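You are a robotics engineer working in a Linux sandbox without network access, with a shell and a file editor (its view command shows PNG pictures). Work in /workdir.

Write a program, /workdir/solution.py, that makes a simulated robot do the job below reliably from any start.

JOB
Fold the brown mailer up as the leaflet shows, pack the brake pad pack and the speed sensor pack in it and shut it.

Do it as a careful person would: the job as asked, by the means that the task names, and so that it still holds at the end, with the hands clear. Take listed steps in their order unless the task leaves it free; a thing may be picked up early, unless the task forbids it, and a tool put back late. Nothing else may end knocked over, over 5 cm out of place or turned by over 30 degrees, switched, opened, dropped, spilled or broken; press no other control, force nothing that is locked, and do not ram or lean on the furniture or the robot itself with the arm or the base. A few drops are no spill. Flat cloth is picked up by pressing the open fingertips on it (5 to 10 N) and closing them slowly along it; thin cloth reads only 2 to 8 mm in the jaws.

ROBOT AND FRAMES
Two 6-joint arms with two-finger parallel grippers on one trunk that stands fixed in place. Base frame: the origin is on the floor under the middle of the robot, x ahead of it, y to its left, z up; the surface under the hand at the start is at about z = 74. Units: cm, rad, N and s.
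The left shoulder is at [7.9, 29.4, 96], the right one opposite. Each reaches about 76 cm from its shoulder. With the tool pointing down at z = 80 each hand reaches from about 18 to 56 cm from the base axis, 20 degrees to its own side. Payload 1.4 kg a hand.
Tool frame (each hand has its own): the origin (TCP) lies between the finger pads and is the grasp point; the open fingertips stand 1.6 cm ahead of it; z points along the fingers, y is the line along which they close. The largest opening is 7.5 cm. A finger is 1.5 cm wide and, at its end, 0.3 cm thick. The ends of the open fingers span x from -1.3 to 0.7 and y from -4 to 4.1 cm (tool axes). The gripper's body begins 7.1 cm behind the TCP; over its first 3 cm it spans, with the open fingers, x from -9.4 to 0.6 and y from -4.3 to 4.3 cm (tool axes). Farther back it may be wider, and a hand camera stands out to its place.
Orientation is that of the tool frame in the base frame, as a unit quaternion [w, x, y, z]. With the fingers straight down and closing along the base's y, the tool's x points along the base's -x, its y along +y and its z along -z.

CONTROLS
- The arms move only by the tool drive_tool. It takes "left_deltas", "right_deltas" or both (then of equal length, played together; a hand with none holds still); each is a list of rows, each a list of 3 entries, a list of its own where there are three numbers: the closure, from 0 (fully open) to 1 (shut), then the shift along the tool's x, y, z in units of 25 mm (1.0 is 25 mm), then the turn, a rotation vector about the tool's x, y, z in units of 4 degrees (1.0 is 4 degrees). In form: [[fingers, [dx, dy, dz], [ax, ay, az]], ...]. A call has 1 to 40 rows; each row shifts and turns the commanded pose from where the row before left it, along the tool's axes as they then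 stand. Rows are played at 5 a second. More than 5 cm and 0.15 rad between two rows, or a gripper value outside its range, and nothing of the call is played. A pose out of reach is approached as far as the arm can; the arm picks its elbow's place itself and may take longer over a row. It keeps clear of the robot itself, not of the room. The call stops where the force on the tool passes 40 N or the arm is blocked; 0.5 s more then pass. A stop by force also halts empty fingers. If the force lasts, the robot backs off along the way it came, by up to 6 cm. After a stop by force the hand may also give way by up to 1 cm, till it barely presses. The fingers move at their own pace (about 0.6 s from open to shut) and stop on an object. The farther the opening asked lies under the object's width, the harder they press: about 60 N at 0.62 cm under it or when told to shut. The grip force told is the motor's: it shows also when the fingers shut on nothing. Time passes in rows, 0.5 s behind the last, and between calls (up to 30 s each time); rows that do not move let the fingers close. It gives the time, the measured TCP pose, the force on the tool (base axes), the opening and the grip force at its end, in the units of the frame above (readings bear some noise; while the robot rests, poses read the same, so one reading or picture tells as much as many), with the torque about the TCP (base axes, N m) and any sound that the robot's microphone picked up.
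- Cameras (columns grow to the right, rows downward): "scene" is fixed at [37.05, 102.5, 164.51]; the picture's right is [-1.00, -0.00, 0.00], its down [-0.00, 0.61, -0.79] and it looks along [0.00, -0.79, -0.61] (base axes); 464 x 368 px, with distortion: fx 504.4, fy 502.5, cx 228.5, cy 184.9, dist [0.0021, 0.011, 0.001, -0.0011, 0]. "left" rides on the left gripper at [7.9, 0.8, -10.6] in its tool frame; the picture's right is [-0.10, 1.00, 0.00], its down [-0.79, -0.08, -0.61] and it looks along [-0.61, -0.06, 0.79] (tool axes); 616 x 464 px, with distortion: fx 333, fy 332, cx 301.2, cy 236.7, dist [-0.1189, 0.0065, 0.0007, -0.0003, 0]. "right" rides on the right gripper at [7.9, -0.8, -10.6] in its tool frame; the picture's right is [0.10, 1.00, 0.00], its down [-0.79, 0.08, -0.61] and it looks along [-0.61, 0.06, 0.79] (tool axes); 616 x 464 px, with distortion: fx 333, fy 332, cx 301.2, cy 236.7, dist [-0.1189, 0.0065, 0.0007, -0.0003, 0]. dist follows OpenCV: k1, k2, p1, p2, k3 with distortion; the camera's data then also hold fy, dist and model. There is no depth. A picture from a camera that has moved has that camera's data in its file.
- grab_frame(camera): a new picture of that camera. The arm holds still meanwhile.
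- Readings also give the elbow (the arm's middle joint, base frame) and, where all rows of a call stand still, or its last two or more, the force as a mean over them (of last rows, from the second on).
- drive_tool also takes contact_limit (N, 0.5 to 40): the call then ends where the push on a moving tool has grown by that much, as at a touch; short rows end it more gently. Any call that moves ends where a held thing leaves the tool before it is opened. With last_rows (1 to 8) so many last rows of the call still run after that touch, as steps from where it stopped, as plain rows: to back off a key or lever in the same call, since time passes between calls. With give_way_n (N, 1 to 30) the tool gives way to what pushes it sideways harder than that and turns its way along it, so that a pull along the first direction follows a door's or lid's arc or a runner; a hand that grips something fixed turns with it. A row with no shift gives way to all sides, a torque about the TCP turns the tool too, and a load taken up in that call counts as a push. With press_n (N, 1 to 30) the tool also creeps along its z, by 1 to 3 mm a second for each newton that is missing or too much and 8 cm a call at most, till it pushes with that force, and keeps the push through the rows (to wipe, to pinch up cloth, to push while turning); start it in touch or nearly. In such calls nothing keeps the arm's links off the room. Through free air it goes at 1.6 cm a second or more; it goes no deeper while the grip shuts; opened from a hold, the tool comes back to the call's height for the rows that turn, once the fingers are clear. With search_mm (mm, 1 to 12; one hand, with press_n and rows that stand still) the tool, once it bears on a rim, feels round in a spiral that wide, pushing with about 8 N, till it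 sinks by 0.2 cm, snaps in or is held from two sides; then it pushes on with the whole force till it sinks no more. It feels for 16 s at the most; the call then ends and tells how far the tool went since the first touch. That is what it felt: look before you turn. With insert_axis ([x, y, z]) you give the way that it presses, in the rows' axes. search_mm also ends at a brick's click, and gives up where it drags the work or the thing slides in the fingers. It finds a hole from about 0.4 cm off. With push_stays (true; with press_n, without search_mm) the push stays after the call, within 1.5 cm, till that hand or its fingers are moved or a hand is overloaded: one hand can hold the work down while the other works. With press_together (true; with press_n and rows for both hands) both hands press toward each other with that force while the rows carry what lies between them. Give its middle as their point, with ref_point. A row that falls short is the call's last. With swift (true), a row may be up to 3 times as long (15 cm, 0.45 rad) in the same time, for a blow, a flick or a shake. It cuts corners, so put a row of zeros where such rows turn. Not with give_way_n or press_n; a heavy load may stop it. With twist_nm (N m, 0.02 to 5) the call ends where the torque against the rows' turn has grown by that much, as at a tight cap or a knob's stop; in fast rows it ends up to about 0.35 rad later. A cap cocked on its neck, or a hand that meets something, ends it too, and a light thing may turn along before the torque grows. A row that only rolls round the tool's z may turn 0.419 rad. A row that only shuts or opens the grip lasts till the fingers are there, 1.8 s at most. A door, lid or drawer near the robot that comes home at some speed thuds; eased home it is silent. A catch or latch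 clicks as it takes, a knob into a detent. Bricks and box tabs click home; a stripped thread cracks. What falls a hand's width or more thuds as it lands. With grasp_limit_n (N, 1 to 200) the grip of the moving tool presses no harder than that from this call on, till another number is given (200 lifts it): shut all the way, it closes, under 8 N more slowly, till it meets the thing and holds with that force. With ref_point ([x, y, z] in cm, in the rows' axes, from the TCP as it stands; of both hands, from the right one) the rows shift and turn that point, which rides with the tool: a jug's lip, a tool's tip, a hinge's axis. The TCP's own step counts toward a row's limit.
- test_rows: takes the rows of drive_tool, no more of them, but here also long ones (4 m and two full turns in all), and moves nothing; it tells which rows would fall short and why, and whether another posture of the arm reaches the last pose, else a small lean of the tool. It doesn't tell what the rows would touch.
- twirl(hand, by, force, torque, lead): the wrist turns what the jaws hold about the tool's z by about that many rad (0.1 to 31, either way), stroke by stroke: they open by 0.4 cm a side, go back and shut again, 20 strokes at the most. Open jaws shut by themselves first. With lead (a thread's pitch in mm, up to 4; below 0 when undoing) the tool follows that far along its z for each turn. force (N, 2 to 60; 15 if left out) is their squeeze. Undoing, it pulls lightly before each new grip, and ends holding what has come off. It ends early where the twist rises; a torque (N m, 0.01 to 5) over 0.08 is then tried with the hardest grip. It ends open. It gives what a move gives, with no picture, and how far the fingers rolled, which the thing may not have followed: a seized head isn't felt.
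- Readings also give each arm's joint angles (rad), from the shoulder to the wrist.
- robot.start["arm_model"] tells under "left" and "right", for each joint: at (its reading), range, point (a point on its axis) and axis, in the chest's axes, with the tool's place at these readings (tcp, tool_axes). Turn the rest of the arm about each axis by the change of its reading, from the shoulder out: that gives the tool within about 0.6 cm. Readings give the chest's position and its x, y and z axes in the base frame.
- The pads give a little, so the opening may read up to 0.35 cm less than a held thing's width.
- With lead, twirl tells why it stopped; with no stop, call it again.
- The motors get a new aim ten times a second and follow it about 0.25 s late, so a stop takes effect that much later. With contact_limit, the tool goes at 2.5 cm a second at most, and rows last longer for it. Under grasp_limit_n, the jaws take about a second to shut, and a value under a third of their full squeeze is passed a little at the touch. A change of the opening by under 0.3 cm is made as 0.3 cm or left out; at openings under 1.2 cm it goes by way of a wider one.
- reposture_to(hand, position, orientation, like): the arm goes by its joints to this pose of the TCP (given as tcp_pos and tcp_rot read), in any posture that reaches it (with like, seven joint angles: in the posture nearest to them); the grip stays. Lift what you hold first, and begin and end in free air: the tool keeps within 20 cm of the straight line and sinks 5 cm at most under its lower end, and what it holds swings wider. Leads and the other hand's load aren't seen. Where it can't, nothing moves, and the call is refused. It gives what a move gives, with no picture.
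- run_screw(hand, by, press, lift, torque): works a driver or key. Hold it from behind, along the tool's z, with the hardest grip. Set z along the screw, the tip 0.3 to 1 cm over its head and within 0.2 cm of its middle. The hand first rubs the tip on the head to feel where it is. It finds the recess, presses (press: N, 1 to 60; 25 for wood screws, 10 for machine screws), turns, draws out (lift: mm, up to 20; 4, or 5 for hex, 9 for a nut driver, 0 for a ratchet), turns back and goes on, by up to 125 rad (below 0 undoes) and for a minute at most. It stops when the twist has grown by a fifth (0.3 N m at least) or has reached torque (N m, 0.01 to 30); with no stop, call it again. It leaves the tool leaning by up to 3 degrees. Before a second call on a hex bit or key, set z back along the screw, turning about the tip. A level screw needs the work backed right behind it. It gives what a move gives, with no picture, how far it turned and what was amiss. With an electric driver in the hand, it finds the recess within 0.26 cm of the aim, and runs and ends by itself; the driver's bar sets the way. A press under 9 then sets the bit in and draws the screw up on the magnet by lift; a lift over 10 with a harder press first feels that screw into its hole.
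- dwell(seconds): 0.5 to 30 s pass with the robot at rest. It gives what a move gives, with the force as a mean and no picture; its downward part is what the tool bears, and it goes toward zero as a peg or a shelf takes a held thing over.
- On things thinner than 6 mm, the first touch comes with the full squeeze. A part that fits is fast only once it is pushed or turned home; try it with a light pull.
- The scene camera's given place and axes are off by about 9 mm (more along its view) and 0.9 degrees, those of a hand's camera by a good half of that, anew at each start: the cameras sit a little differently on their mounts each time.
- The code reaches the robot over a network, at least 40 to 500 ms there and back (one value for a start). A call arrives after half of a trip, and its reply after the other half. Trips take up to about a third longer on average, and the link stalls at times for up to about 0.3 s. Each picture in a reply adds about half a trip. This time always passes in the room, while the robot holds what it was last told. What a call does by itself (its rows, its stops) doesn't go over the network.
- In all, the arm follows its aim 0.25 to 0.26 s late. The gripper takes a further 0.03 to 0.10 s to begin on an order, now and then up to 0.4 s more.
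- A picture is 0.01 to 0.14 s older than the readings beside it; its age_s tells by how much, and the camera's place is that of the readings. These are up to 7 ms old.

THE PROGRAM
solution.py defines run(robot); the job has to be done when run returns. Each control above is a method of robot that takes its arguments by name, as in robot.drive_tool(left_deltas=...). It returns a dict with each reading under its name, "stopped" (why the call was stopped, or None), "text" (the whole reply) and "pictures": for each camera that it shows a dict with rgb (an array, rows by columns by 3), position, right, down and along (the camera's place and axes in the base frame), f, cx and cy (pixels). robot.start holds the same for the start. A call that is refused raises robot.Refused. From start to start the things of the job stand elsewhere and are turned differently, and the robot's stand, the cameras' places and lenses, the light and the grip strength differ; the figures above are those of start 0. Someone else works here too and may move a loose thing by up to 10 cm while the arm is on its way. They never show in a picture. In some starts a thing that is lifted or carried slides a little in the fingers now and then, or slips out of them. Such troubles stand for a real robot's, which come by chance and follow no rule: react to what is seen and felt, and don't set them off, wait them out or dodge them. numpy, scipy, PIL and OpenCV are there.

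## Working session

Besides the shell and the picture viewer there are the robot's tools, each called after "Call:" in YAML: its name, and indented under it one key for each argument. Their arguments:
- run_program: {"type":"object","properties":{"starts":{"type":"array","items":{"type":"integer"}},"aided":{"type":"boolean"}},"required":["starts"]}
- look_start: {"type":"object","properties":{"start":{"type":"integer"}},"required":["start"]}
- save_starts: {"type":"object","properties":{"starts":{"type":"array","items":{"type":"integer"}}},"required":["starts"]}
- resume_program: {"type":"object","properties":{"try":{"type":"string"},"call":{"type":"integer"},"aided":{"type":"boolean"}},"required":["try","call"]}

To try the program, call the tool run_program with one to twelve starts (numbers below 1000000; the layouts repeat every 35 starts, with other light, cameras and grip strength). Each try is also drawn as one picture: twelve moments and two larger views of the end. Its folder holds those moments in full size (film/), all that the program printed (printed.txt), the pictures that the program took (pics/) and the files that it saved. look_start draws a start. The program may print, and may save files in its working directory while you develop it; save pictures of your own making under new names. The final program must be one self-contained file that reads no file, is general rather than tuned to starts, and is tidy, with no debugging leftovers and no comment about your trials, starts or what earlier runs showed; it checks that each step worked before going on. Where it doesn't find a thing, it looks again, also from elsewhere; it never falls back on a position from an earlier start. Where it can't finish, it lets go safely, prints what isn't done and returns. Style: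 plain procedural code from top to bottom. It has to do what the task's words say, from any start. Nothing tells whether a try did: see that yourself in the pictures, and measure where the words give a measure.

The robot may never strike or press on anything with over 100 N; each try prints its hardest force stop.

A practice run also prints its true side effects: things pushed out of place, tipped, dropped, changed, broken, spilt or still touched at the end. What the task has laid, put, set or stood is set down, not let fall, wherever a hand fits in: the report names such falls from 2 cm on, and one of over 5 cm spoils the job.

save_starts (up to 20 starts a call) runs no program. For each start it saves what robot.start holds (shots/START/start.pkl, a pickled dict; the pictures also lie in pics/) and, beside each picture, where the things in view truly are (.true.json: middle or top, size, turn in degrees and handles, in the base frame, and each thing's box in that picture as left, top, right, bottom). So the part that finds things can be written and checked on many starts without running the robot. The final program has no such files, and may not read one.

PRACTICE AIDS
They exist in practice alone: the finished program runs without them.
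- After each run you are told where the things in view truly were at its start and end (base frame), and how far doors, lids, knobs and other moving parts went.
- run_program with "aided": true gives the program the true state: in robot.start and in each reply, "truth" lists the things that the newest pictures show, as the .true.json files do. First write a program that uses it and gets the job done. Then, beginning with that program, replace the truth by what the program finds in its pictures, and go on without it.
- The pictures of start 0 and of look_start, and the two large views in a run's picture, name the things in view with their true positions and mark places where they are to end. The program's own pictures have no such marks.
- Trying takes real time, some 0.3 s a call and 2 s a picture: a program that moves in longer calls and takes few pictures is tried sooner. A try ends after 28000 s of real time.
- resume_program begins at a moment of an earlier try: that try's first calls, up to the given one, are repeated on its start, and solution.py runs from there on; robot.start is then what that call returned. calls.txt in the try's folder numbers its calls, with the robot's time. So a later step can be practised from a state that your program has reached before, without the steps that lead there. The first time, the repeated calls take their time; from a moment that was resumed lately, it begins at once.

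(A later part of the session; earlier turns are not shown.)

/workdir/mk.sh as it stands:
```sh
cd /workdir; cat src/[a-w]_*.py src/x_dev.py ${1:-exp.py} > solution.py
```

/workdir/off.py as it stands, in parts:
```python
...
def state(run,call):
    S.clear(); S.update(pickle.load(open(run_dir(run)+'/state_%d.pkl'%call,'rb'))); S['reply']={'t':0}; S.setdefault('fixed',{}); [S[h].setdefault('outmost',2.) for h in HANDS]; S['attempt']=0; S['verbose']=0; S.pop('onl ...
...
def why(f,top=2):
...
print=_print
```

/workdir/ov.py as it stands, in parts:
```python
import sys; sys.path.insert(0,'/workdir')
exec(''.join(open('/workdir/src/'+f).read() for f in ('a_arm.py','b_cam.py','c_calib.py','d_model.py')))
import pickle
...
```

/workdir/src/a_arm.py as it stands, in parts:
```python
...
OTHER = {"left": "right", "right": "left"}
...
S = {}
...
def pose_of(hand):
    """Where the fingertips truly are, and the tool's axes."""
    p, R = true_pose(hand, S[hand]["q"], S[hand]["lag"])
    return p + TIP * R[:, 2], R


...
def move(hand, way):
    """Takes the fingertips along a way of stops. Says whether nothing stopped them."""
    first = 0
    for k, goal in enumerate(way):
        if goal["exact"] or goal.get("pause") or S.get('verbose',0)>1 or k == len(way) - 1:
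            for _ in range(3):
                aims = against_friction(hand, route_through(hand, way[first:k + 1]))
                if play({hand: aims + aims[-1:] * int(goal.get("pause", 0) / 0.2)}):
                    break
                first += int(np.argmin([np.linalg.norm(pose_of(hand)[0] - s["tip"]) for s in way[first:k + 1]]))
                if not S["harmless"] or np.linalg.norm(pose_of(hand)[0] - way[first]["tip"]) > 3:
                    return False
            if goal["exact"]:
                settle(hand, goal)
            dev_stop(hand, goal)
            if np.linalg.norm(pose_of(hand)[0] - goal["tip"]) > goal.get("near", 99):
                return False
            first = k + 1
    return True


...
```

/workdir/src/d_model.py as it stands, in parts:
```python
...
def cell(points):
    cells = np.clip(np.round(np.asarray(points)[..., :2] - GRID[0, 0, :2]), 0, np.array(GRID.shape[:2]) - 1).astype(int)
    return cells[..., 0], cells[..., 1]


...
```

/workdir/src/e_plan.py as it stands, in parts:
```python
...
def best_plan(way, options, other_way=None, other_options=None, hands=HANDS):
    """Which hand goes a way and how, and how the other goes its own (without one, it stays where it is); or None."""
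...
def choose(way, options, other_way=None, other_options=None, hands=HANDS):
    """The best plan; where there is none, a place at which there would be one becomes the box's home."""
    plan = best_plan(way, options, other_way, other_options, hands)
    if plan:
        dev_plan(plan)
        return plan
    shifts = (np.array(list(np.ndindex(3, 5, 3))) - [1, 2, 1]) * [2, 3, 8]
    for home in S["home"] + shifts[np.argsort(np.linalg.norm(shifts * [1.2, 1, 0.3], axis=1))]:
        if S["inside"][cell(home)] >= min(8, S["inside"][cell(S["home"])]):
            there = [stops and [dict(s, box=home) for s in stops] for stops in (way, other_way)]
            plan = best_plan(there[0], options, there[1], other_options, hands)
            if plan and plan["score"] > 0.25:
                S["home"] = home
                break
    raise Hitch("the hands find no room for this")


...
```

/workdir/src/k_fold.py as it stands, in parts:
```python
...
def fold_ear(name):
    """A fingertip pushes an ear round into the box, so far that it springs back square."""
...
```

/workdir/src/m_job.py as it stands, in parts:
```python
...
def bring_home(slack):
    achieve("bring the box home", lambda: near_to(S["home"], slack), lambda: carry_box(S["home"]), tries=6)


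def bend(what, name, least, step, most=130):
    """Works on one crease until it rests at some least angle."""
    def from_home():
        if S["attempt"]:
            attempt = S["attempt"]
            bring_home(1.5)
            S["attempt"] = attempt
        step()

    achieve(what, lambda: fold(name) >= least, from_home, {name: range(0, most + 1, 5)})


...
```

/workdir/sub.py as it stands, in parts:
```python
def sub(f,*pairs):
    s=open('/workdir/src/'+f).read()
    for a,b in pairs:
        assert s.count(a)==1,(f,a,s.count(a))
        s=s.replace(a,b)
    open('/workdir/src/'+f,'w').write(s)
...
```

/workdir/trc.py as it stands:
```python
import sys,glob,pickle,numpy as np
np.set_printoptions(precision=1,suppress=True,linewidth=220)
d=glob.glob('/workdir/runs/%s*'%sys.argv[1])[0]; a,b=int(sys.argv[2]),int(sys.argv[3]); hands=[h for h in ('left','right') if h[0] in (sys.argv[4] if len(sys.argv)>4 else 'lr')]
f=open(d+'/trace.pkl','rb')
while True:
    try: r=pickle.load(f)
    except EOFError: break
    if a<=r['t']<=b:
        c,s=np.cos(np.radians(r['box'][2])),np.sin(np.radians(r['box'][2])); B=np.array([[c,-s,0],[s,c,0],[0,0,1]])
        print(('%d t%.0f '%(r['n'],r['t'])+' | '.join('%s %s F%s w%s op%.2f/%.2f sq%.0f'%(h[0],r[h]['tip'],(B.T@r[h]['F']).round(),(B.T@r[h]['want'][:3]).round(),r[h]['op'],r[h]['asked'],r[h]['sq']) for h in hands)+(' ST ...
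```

```bash
cd /workdir; python3 trc.py 124_start12 236 275; sed -n 63,70p runs/124_start8/log.txt | cut -c1-200; ls runs/124_start12 runs/124_start12/film; cat > t.py <<'E'
exec(open('/workdir/off.py').read())
state('124_start8',255)
print(S['box'],S['home'],{k:round(v) for k,v in S['folds'].items() if v}, S.get('hold',{}).get('hand'))
S.pop('hold',None)
why(lambda: fold_ear('back ear-'))
print([(k,v['at']) for k,v in S['packs'].items()])
E
python3 t.py
```

```text
107 t236 l [3.1 8.7 0.3] F[0 3 24] w[0 0 -20] op0.00/0.00 sq45 | r [3.1 -8.1 6.7] F[-0 -13 -2] w[0 12 -2] op3.25/3.20 sq5
108 t238 l [3.1 8.7 0.3] F[0 3 25] w[0 0 -20] op0.00/0.00 sq45 | r [3 -6.6 9.5] F[-2 -11 -1] w[0 11 -4] op3.25/3.20 sq4
109 t240 l [3 8.8 0.3] F[1 3 25] w[0 0 -20] op0.00/0.00 sq45 | r [2.9 -4.4 12.2] F[-0 -10 2] w[-0 10 -6] op3.23/3.20 sq3
110 t241 l [3 8.7 0.3] F[0 3 26] w[0 0 -20] op0.00/0.00 sq45 | r [2.9 -2.3 14.2] F[-3 -9 2] w[-0 9 -8] op3.23/3.20 sq3
111 t244 l [3 8.7 0.3] F[-1 2 24] w[0 0 -20] op0.00/0.00 sq45 | r [3.2 -10.1 9.5] F[-13 3 -1] w[0 0 0] op3.17/3.20 sq0
112 t247 l [3 8.7 0.3] F[0 2 25] w[0 0 -20] op0.00/0.00 sq45 | r [-0 -12.5 7.2] F[0 -1 3] w[0 0 0] op4.97/5.00 sq0
114 t249 l [3.2 8.7 0.3] F[0 2 24] w[0 0 -20] op0.00/0.00 sq44 | r [-0.5 -7.1 3.9] F[1 -3 3] w[0 0 0] op4.97/5.00 sq0
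115 t250 l [3.2 8.7 0.3] F[1 2 25] w[0 0 -20] op0.00/0.00 sq46 | r [0.3 -7.4 4] F[-6 2 3] w[0 0 0] op4.97/5.00 sq0
116 t251 l [3.2 8.7 0.3] F[-0 3 23] w[0 0 -20] op0.00/0.00 sq45 | r [0.2 -7.4 3.9] F[-7 4 4] w[0 0 0] op4.97/5.00 sq0
117 t252 l [3.2 8.7 0.3] F[1 1 25] w[0 0 -20] op0.00/0.00 sq45 | r [0 -7.4 3.8] F[-2 1 4] w[0 0 0] op4.97/5.00 sq0
118 t253 l [3.3 8.8 0.3] F[-0 2 25] w[0 0 -20] op0.00/0.00 sq45 | r [-0.1 -7 4.2] F[3 -2 2] w[0 0 0] op0.38/0.00 sq9
119 t259 l [3.3 8.8 0.4] F[1 3 26] w[0 0 -20] op0.00/0.00 sq45 | r [-0.4 5.1 13.4] F[-4 -8 15] w[0 4 -15] op0.23/0.00 sq59
120 t261 l [3.3 8.6 0.9] F[-0 -1 3] w[0 0 0] op0.00/0.00 sq46 | r [-0.4 5.3 13.5] F[-5 -6 15] w[0 4 -15] op0.20/0.00 sq59
121 t262 l [4.5 10.4 6.8] F[-2 -1 -4] w[0 0 0] op0.00/0.00 sq45 | r [-0.4 5.5 13.5] F[-3 -5 14] w[0 4 -15] op0.20/0.00 sq59
122 t267 l [9.8 25.1 24.9] F[7 0 -1] w[0 0 0] op7.50/7.50 sq0 | r [-0.4 5.6 13.4] F[-2 -5 14] w[0 4 -15] op0.20/0.00 sq59
123 t268 l [9.7 25 24.9] F[1 1 0] w[0 0 0] op7.50/7.50 sq0 | r [0 6 13.7] F[6 2 2] w[-0 -4 -13] op0.20/0.00 sq59 STOP row 3 (right hand): the force on the tool passed 
124 t269 l [9.8 25.1 24.9] F[1 1 1] w[0 0 0] op7.50/7.50 sq0 | r [-0.1 6.2 13.6] F[-2 -0 1] w[0 0 0] op0.20/0.00 sq59
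125 t270 l [9.8 25.1 24.9] F[1 -0 -0] w[0 0 0] op7.50/7.50 sq0 | r [-0 6.1 13.7] F[2 1 2] w[0 0 0] op3.00/3.00 sq0
126 t272 l [9.8 25.1 24.9] F[1 -0 -0] w[0 0 0] op7.50/7.50 sq0 | r [-3.3 6 19] F[-1 -1 -5] w[0 0 0] op3.00/3.00 sq0
t535 plan left 1.00 [0. 0. 0.] tilt90 az90 
t547  obs267 lr 0.94  [ 46.1   0.2 -92.3] err[ 0.6 -0.2 -0.1]  
t567  obs280 lr 0.93  [ 45.   -0.1 -89.4] err[ 0.6 -0.1 -0.2]  
t567 MARK bring the box home call 280
t567 plan left 0.38 [0. 0. 0.] tilt55 az40 | [6. 0. 0.] tilt90 az110
t576  obs283 lr 0.92  [ 44.9  -0.1 -89.3] err[ 0.5 -0.  -0.1]  
t591  obs292 l 0.89  [ 45.1  -0.2 -89.5] err[ 0.8 -0.2 -0.2]  
t608  obs296 l 0.89  [ 44.7  -0.1 -89.2] err[ 0.5 -0.1 -0.1] be-=87/85 
runs/124_start12:
calls.txt
film
film.png
log.txt
obs_0026.pkl
obs_0043.pkl
obs_0047.pkl
obs_0050.pkl
obs_0061.pkl
obs_0084.pkl
obs_0087.pkl
obs_0095.pkl
obs_0113.pkl
obs_0129.pkl
obs_0144.pkl
obs_0148.pkl
obs_0163.pkl
obs_0166.pkl
obs_0172.pkl
obs_0192.pkl
obs_0195.pkl
obs_0211.pkl
obs_0215.pkl
obs_0227.pkl
obs_0230.pkl
obs_0234.pkl
obs_0257.pkl
obs_0260.pkl
obs_0268.pkl
obs_0272.pkl
obs_0274.pkl
obs_0278.pkl
obs_0284.pkl
obs_0293.pkl
obs_0297.pkl
obs_0299.pkl
obs_0303.pkl
obs_0305.pkl
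obs_0316.pkl
obs_0322.pkl
obs_0331.pkl
obs_0342.pkl
obs_0348.pkl
obs_0357.pkl
obs_0424.pkl
obs_0428.pkl
obs_0442.pkl
obs_0445.pkl
obs_0454.pkl
obs_0501.pkl
obs_0518.pkl
obs_0530.pkl
obs_0543.pkl
obs_0556.pkl
obs_0560.pkl
obs_0570.pkl
obs_0582.pkl
obs_0586.pkl
obs_0593.pkl
obs_0597.pkl
obs_0603.pkl
obs_0636.pkl
obs_0640.pkl
obs_0653.pkl
obs_0682.pkl
obs_0685.pkl
obs_0728.pkl
obs_0733.pkl
obs_0742.pkl
pics
printed.txt
solution.py
state_144.pkl
state_163.pkl
state_192.pkl
state_211.pkl
state_227.pkl
state_257.pkl
state_272.pkl
state_278.pkl
state_297.pkl
state_303.pkl
state_316.pkl
state_342.pkl
state_424.pkl
state_43.pkl
state_442.pkl
state_501.pkl
state_530.pkl
state_556.pkl
state_582.pkl
state_593.pkl
state_61.pkl
state_636.pkl
state_682.pkl
state_728.pkl
state_742.pkl
state_744.pkl
state_84.pkl
trace.pkl

runs/124_start12/film:
00_0s.png
01_40s.png
02_88s.png
03_167s.png
04_233s.png
05_354s.png
06_494s.png
07_693s.png
08_903s.png
09_1114s.png
10_1305s.png
11_1505s.png
[ 45.9   0.3 -92.7] [ 45.   0. -90.] {'base': 1, 'front': 88, 'back': 52, 'lid': 0, 'tuck': 0, 'front ear+': 95, 'back ear+': 86, 'wing+': 0, 'top+': 0, 'inner+': 1, 'front ear-': -7, 'back ear-': 0, 'top-': 0, 'inner-': 1} left
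 left 0.35 tilt55 az50 | 2:0.3 back ear-/fing
 left 0.20 tilt45 az50 | 2:0.2 back ear-/fing
 other:
 right 3.29 tilt90 az90 | 0:3.3 touched/table; 1:3.3 touched/table; 2:3.3 touched/table; 3:3.3 touched/table; 4:3.3 touched/table; 5:3.3 touched/table; 6:3.3 touched/table; 7:3.3 touched/table; 8:3.3 touched/table; 9:3.3 touched/table; 10:3.3 touched/table; 11:3.3 touched/table; 12:3.3 touched/table; 13:3.3 touched/table; 14:joint3.3 q[ 1.  -0.   0.8]; 15:3.3 touched/table; 16:3.3 touched/table
 left 3.29 tilt90 az80 | 0:3.3 touched/table; 1:3.3 touched/table; 2:3.3 touched/table; 3:3.3 touched/table; 4:3.3 touched/table; 5:3.3 touched/table; 6:3.3 touched/table; 7:3.3 touched/table; 8:3.3 touched/table; 9:3.3 touched/table; 10:3.3 touched/table; 11:3.3 touched/table; 12:3.3 touched/table; 13:3.3 touched/table; 14:joint3.5 q[ 1.  -0.1 -0.8]; 15:3.3 touched/table; 16:3.3 touched/table
[('speed sensor pack', array([ 53.5, -37.1,  73.8])), ('brake pad pack', array([42.9, 39.1, 73.9]))]
```

```bash
cd /workdir; cat > t.py <<'E'
exec(open('/workdir/sub.py').read())
sub('e_plan.py',('''    shifts = (np.array(list(np.ndindex(3, 5, 3))) - [1, 2, 1]) * [2, 3, 8]
    for home in S["home"] + shifts[np.argsort(np.linalg.norm(shifts * [1.2, 1, 0.3], axis=1))]:
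        if S["inside"][cell(home)] >= min(8, S["inside"][cell(S["home"])]):
            there = [stops and [dict(s, box=home) for s in stops] for stops in (way, other_way)]
            plan = best_plan(there[0], options, there[1], other_options, hands)
            if plan and plan["score"] > 0.25:
                S["home"] = home
                break
''','''    shifts, best = (np.array(list(np.ndindex(3, 5, 3))) - [1, 2, 1]) * [2, 3, 8], 0.0
    margin = min(8, S["inside"][cell(S["home"])])
    for home in S["home"] + shifts[np.argsort(np.linalg.norm(shifts * [1.2, 1, 0.3], axis=1))]:
        if best < 0.5 and S["inside"][cell(home)] >= margin:
            there = [stops and [dict(s, box=home) for s in stops] for stops in (way, other_way)]
            plan = best_plan(there[0], options, there[1], other_options, hands)
            if plan and plan["score"] > best + 0.1:
                S["home"], best = home, plan["score"]
'''))
sub('m_job.py',('bring_home(1.5)','bring_home(1.0)'),('from_home, {name: range(0, most + 1, 5)})','from_home, {name: range(0, most + 1, 5)}, tries=5)'))
sub('a_arm.py',('''    first = 0
    for k, goal in enumerate(way):''','''    first, alone = 0, not S[OTHER[hand]]["force"].any()
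    for k, goal in enumerate(way):'''),
('''                if not S["harmless"] or np.linalg.norm(pose_of(hand)[0] - way[first]["tip"]) > 3:
                    return False
''','''                # A hard push and the joints' friction together can reach the robot's limit: then it goes on with less.
                eased = alone and not S["harmless"] and np.linalg.norm(way[first]["force"][:3]) > 13
                if not (S["harmless"] or eased) or np.linalg.norm(pose_of(hand)[0] - way[first]["tip"]) > 3:
                    return False
                if eased:
                    way = [dict(s, force=0.75 * s["force"]) for s in way]
'''))
E
python3 t.py; cat > t.py <<'E'
exec(open('/workdir/off.py').read())
import time
state('124_start8',255)
S.pop('hold',None); S['why']=0
t=time.time()
try: fold_ear('back ear-')
except Hitch as h: print(h, S['home'], time.time()-t)
E
python3 t.py; cat src/l_lid.py src/i_packs.py
```

```text
the hands find no room for this [ 45.   0. -82.] 1.3946285247802734


# ---------------------------------------------------------------- the lid

PALM = 8.7
PINCHED = 132


def while_steadied(side, way, options):
    """One hand takes the front wall on one side, slides the box home and holds it down, while the other goes a way."""
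    home, holder, reach = S["home"], "right" if side > 0 else "left", [dict(s, sway=0.0) for s in gripping_front(1)]
    held = over_front(S["folds"]["front"], 1, force=-12 * UP, box=home, sway=0.0)
    choices = shifted(grips([0, 1], range(-60, 61, 10), 25 * side), [(side * x, 0, 0, 0) for x in (2, 4, 6)])
    plan = choose([dict(s, box=home) for s in way], options, [held] * len(way) + reach, choices, hands=[OTHER[holder]])
    follow(plan["other"], reach)
    S["box"] = home.copy()
    go(plan["other"], [dict(held, force=held["force"] / 6, exact=0.3), held])
    follow(plan, way)
    let_go(holder, 3.5)


def at_wing(side, angle, opening, lid=0.0, push=0.0, out=0.0, **more):
    """The stop of a hand that has one fingertip on a wing's outer face and the other behind the lid."""
    name = "wing" + MARK[side]
    x, _, z = on_panel(name, [11.6 * side, 0, 0], dict(FLAT, **{name: angle}))
    folds = {name: np.clip(angle, S["folds"][name] * (angle < 90), 172), "lid": S["folds"]["lid"] + lid}
    force = push * np.array([-side * np.sin(np.radians(angle)), -np.cos(np.radians(angle)), 0])
    return riding("lid", [x + side * out, 17.0, z - opening / 2], folds, opening=opening, force=force, grip=(name, "lid"), sway=0.03, **more)


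def fold_wing(side):
    """A wing is swept round and pinched nearly flat on the lid, so that it springs back square."""
    name = "wing" + MARK[side]
    now = S["folds"][name]
    behind = [dict(at_wing(side, now - 30, 3.0, out=out, exact=0.3 * (out == 0)), grip=()) for out in (6, 0)]
    stiff = max(1 - now / 80, 0) * (1, 0.75, 1.2)[S["attempt"] % 3]
    sweep = [at_wing(side, angle, opening, stiff * lid, stiff * push, step=0.6, exact=0.25, mend=2.5) for angle, opening, lid, push in (
        (20, 3, 11, 1), (38, 3.6, 15, 1.3), (56, 4.4, 14, 1.5), (80, 5.2, 7, 2), (105, 5.2, 0, 3), (130, 4.2, 0, 3)) if angle > now + 5]
    pinch = [at_wing(side, 148, 2.2, step=0.6), at_wing(side, 161, 1.35 if now < 70 else 1.2, step=0.6, pause=3)]
    leave = [at_wing(side, a, w, step=1) for a, w in ((140, 3.6), (110, 5.2), (85, 5.2))] + [at_wing(side, 85, 5.2, out=5)]
    leave = [dict(s, folds={name: max(s["folds"][name], 96)}) for s in leave]
    options = shifted(grips([-side, 0], [side * p for p in range(5, 71, 5)], 35 * side), [(0, 0, 0, 0), (0, -1.2, 0, 0.3)])
    while_steadied(-side, behind + sweep + pinch + leave, options)
    S["folds"][name] = 95


def crease_tuck():
    """The tuck is gripped and bent forward as far as the wrist goes."""
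    def at(tuck, out=0.0, **more):
        return riding("tuck", [0, 23.9 + out, MID], {"tuck": tuck}, force=[0, (tuck - now) / 50, 0], grip=("tuck", "lid"), sway=0.03, **more)

    now = S["folds"]["tuck"]
    way = [at(now, 6, opening=4), at(now, opening=4, exact=0.2), at(now, rows=4, pause=0.2)] + [at(a) for a in np.linspace(now, 78, 5)[1:]]
    way += [dict(s, force=np.zeros(6)) for s in (at(42), at(42, opening=4, pause=0.2), at(42, 6, opening=4))]
    while_steadied(1 if S["home"][1] > 0 else -1, way, shifted(grips([0, -1], range(-60, 61, 10)), [(x, 0, 0, abs(x) / 30) for x in (-4, 0, 4)]))
    S["folds"]["tuck"] = 38


def palm_tuck():
    """The open hand comes down over the lid, and its palm presses the tuck's edge down."""
    def at(tuck, lean, force=0.0, up=0.0, **more):
        folds, R = {"tuck": tuck, "lid": 0.0}, turn("x", lean)
        edge = on_panel("tuck", [0, 27.5, 0], dict(S["folds"], **folds))
        return stop(edge + R @ [0, 1.7, up - PALM], R, JAW, -force * R[:, 2], 0.8, folds=folds, clasp=("tuck", "lid"), sway=0.03, **more)

    now = S["folds"]["tuck"]
    way = [at(now, 32, up=PALM + 1), at(now, 20, up=4.5), at(now, 12, up=1, exact=0.3)]
    way += [at(*a) for a in ((60, 14, 2), (80, 24, 3.8), (100, 29, 4.2)) if a[0] > now]
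    way += [at(119, 29, 8, pause=1), at(95, 27, 2), at(68, 20, up=0.5), at(68, 32, up=PALM + 1)]
    follow(choose(way, shifted(straddles([0, 1, 0], [0]), [(x, 0, 0, abs(x) / 30) for x in range(-8, 9, 2)])), way)
    S["folds"]["tuck"] = 63


def over_lid(name, spot, lid, tuck, lean, gape, force=0.0, **more):
    """The stop of a hand that straddles the crease between lid and tuck, with one fingertip on one of them, so far from that crease."""
    R, way = turn("x", lean), 1 if name == "tuck" else -1
    tip = on_panel(name, [0, 22.43 + way * spot, 0], dict(S["folds"], lid=lid, tuck=tuck)) + way * gape / 2 * R[:, 1]
    return stop(tip, R, gape, -force * R[:, 2], folds={"lid": lid, "tuck": tuck}, grip=("lid", "tuck"), sway=0.0, **dict(dict(step=0.8), **more))


def swing_lid():
    """The lid and the tuck are pinched to a V and swung down until the tuck is in the box; one finger then presses the lid home."""
    now, tuck = S["folds"]["lid"], S["folds"]["tuck"]
    lid, first = max(now, 14), over_lid("tuck", 3.0, now, tuck, max(now - 3, 11), 4.6)
    way = [dict(first, tip=first["tip"] + up * first["R"][:, 2], exact=exact) for up, exact in ((4, 0), (0.6, 0.2))]
    way += [over_lid("tuck", 3.0, (now + lid) / 2, (tuck + 117) / 2, lid - 3, 4.6, 1.6), over_lid("tuck", 3.0, lid, 117, lid - 3, 4.2, 3.2, exact=0.2, mend=2),
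            over_lid("tuck", 2.9, lid, PINCHED, lid - 3, 2.7, 3, step=0.4, exact=0.2, mend=2)]
    way += [over_lid("tuck", 2.9, a, PINCHED, a - 8 - a / 12, 2.7, 1, exact=0.3, mend=2) for a in (30, 44, 56, 66, 74) if a > lid + 6]
    way += [over_lid("lid", 2.0, *at, step=0.3, exact=0.25) for at in ((77, 118, 46, 2.8, 1), (78, 102, 31, 3.0, 2), (80, 100, 18, 4.5, 3))]
    way += [over_lid("lid", 2.2, *at, step=0.3) for at in ((84, 100, 11, 6.5, 5), (90, 95, 6, 6.5, 8))]
    way += [over_lid("lid", 2.2, 91, 95, 6, 6.5, 14, pause=2.0), over_lid("lid", 2.2, 88, 95, 6, 6.5, step=0.3)]
    way.append(dict(way[-1], tip=way[-1]["tip"] + 7 * UP, step=1.5))
    follow(choose(way, shifted(straddles([0, 1, 0], range(-30, 31, 10)), [(x, 0, 0, abs(x) / 20) for x in (-2, 0, 2)])), way)
    S["folds"].update(lid=90, tuck=90)


def lid_gape(view):
    """The angle of the dark wedge that shows between a side wall and a lid that is not quite down."""
    def light(x, y, z):
        points = np.stack(np.broadcast_arrays(np.sign(to_mailer(view["p"])[0]) * x, y, z), -1)
        return sample(view["light"], project(view, origin + points @ B.T))

    (origin, B), y, z = box_frame(S["box"]), np.linspace(-4.2, 4.2, 9)[:, None], np.arange(5.5, 9, 0.05)
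    dark = light(8.3, y, z) < (np.median(light(3, y, 6 + 0 * z)) + np.median(light(9.6, y, z - 4.5))) / 2
    return -np.degrees(np.polyfit(y[:, 0], 0.05 * dark.sum(1), 1)[0])


def lid_is_shut():
    return S["folds"]["lid"] > 76 and np.mean([lid_gape(look(hand)) for hand in HANDS]) < 1.5


def press_lid():
    """A closed hand presses the lid home."""
    def at(lid, force=0.0, up=0.0, **more):
        folds = {"lid": lid, "tuck": 100}
        return stop(on_panel("lid", [0, 20.6, -0.3], dict(S["folds"], **folds)) + up * UP, force=-force * UP, folds=folds,
                    touch=("lid", "tuck"), sway=0.0, **more)

    now = min(S["folds"]["lid"], 80)
    way = [at(now, up=4), at(now, up=0.7, exact=0.3), at(82, 3, step=0.5), at(89, 6, step=0.3), at(91, 14, pause=1.0), at(88, step=0.3),
           at(now, up=4, step=0.6)]
    follow(choose(way, pokes([0, 1], (-60, -30, 0, 30, 60), (0, 15, 30), 10)), way)
    S["folds"].update(lid=90, tuck=90)


# ---------------------------------------------------------------- the packs

def at_pack(x, y, yaw, height, **more):
    """The stop of a hand over a pack that lies, in the mailer's frame, with its length along a heading."""
    return stop([x, y, 0.45 + height], turn("z", yaw - 90), sway=0.03, **more)


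def pose_in_mailer(pack):
    return np.r_[to_mailer(pack["at"])[:2], pack["yaw"] - S["box"][2]]


def find_pack(name):
    """Makes sure that a pack's place is known, by looking from here or else from elsewhere."""
    if name in S["packs"] or note_pack(name, [look(hand) for hand in HANDS]) or note_pack(name, views_round(2)):
        return
    if not any(note_pack(name, look_round(headings)) for headings in SWEEPS):
        raise Hitch("the %s is not to be seen" % name)


def taking_way(name, pose, height):
    width, more = S["packs"][name]["size"][1], dict(grip=(name,), touch=("base",))
    gape = min(width + 2.6, JAW)
    return [at_pack(*pose, 7, opening=gape), at_pack(*pose, 2.6, opening=gape, exact=0.25, **more),
            at_pack(*pose, 0.1, opening=gape, step=0.4, pause=0.2, near=1.1, **more), at_pack(*pose, 0.1, opening=width - 0.55, rows=4, pause=0.2, **more),
            at_pack(*pose, height, opening=width - 0.55, **more)]


def putting_way(name, pose, floor, height):
    width, more = S["packs"][name]["size"][1], dict(grip=(name,), touch=("base",))
    way = [at_pack(*pose, z, opening=width - 0.55, exact=0.25, **more) for z in (height, floor + 1.1)]
    way[1]["near"] = 1.2
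    way.append(at_pack(*pose, floor, opening=width - 0.55, step=0.4, **more))
    return way + [at_pack(*pose, z, opening=width + 0.9, **more) for z in (floor, floor + 1, max(height, 8))]


def between(a, b):
    """Some stops on the straight way from one stop to another."""
    return [dict(a, tip=a["tip"] + t * (b["tip"] - a["tip"]), R=a["R"] @ spin(t * unspin(a["R"].T @ b["R"]))) for t in (0.25, 0.5, 0.75)]


def plan_carry(name, goals, height):
    """How a hand takes a pack to the first of some goals (x, y, heading, floor) that it can: (plan, turn, goal), or None."""
    start, options = pose_in_mailer(S["packs"][name]), shifted(straddles([1, 0, 0], np.arange(-45, 46, 2.5)), [(0, -1, 0, 0)])
    takes = [(half, taking_way(name, start + [0, 0, half], height)) for half in (0, 180)]
    takes = [(half, way) for half, way in takes if any(rate(hand, way, options, 1) for hand in HANDS)]
    for goal in goals if takes else []:
        plans = [(best_plan(way + between(way[-1], put[0]) * (height < 5) + put, options), half, goal)
                 for half, way in takes for put in [putting_way(name, goal[:3], goal[3], height)]]
        plans = [plan for plan in plans if plan[0] and plan[0]["score"] > 0.15]
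        if plans:
            return max(plans, key=lambda plan: plan[0]["score"] - plan[0]["cost"])


def carry_pack(name, plan, half, goal, height):
    """Takes a pack, as it is seen from above it, and sets it down, as it is seen in the hand."""
    hand, expected = plan["hand"], pose_in_mailer(S["packs"][name]) + [0, 0, half]
    dev_plan(plan)
    travel(hand, in_room(plan, taking_way(name, expected, height))[0])
    if not note_pack(name, [look(hand)]):
        raise Hitch("the pack is not where it was")
    change = pose_in_mailer(S["packs"][name]) - expected
    change[2] = wrap(2 * change[2]) / 2
    if np.abs(change * [1, 1, 0.2]).max() > 3:
        raise Hitch("the pack has moved")
    take, put = taking_way(name, expected + change, height), putting_way(name, goal[:3], goal[3], height)
    del S["packs"][name]
    go(plan, take[1:-1])
    if abs(S[hand]["opening"] - take[-1]["opening"] - 0.4) > 0.7 or S[hand]["squeeze"] < 8:
        raise Hitch("the fingers did not close on the pack")
    S[hand]["load"] = 3.5
    go(plan, take[-1:])
    if height > 5:
        travel(hand, in_room(plan, put)[0])
        view = look(hand)
        track([view, look(OTHER[hand])])
        tip = pose_of(hand)[0]
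        sight = sight_pack(name, developed(view), tip[2] - 0.55, 0.5)
        slid = to_mailer(sight["at"]) - to_mailer(tip) + plan["shift"] + [0, 0, 0.55] if sight["miss"] < 0.5 else np.zeros(3)
        slid[1] -= np.clip(slid[1], -0.2, 0.7)
        dev_note("slid", slid, sight)
        put = [dict(s, tip=s["tip"] - np.clip(slid, [0, -3, -1], [0, 3, 0])) for s in put]
    go(plan, put[:1])
    if S[hand]["squeeze"] < 8:
        raise Hitch("the pack has slipped out")
    go(plan, put[1:3])
    S[hand]["load"] = 0.0
    go(plan, [dict(put[3], rows=3)] + put[4:])


def slide_pack(name, toward, aside=0.0):
    """A fingertip, pressing on a pack so far from its middle, slides it by a step in the mailer's frame."""
    pack = S["packs"][name]
    end, more = turn("z", pose_in_mailer(pack)[2])[:, 0], dict(grip=(name,), sway=0.03)
    top = to_mailer(pack["at"]) + pack["size"][2] * UP + aside * end * np.sign(end @ toward)
    way = [stop(top + 6 * UP, **more), stop(top + UP, exact=0.3, **more), stop(top, step=0.3, **more), stop(top, force=-5 * UP, **more),
           stop(top + toward, force=3 * unit(toward) - 5 * UP, step=0.8, **more), stop(top + toward, **more), stop(top + toward + 6 * UP, **more)]
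    plan = choose(way, pokes([1, 0], range(0, 360, 30), (0, 20, 35, 50), 0))
    del S["packs"][name]
    travel(plan["hand"], in_room(plan, way)[0])
    go(plan, way[1:])


def draw_nearer(name):
    """Slides a pack that no hand can take toward the nearer arm."""
    at = S["packs"][name]["at"]
    toward = np.array([36, 22 * np.sign(at[1]), at[2]]) - at
    slide_pack(name, toward * min(1, 11 / np.linalg.norm(toward)) @ box_frame(S["box"])[1], 1.5)


def in_the_way(places):
    """Whether packs at some places would be in the way of the mailer or the hands."""
    return np.min([np.linalg.norm(places[..., :2] - middle, axis=-1) for middle in S["needed"]], 0) < 31


def park(name):
    """Sets a pack aside, where it is out of the way and easy to take again."""
    find_pack(name)
    places, goals = GRID[::3, ::3].reshape(-1, 3), []
    reach = places[:, :2] - np.c_[6 + 0 * places[:, 0], 30 * np.sign(places[:, 1])]
    cost = np.linalg.norm(places - S["packs"][name]["at"], axis=1) / 4 + np.abs(np.linalg.norm(reach, axis=1) - 36)
    fine = (S["inside"][cell(places)] > 7) & (S["apart"][cell(places)] > 7) & ~in_the_way(places) & (cost < 45) & (places[:, 0] > 8)
    for other, pack in S["packs"].items():
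        fine &= (other == name) | (np.linalg.norm(places - pack["at"], axis=1) > 13)
    for shift in ((2.5, 0, 0), (-2.5, 0, 0), (0, 2.5, 0), (0, -2.5, 0)):
        fine &= ~in_the_way(places + shift)
    for k in [k for k in np.argsort(cost) if fine[k]][:60:2]:
        goals.append(np.r_[to_mailer(places[k])[:2], np.degrees(np.arctan2(reach[k, 1], reach[k, 0])) - S["box"][2], 0.0])
    carry = plan_carry(name, goals, 2.8)
    if carry:
        carry_pack(name, *carry, 2.8)
    else:
        draw_nearer(name)
    find_pack(name)


def in_box(name):
    return name in S["packs"] and (np.abs(to_mailer(S["packs"][name]["at"])) < [7, 3.2, 2.6]).all()


def stowed(name):
    """Whether a pack lies in the box and leaves room for the tuck behind the front wall."""
    return in_box(name) and to_mailer(S["packs"][name]["at"])[1] - PACKS[name][0] / 2 > -5.0


def put_in(name, side):
    """Lays a pack in one half of the box."""
    find_pack(name)
    if stowed(name):
        return
    if in_box(name):
        slide_pack(name, np.array([0, 0.8 - to_mailer(S["packs"][name]["at"])[1], 0]))
    else:
        carry = plan_carry(name, [np.array([2.95 * side, 0.5, 90, 0.3])], 9)
        if not carry:
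            return park(name) if near_to(S["home"], 1.5) else carry_box(S["home"])
        carry_pack(name, *carry, 9)
    withdraw()
    find_pack(name)
```

```bash
cd /workdir; sh mk.sh exp_full.py; cat exp_full.py
```

```text
def run(robot):
    begin(robot); stages(0); wait(10); peek('end',('left','right'))
```

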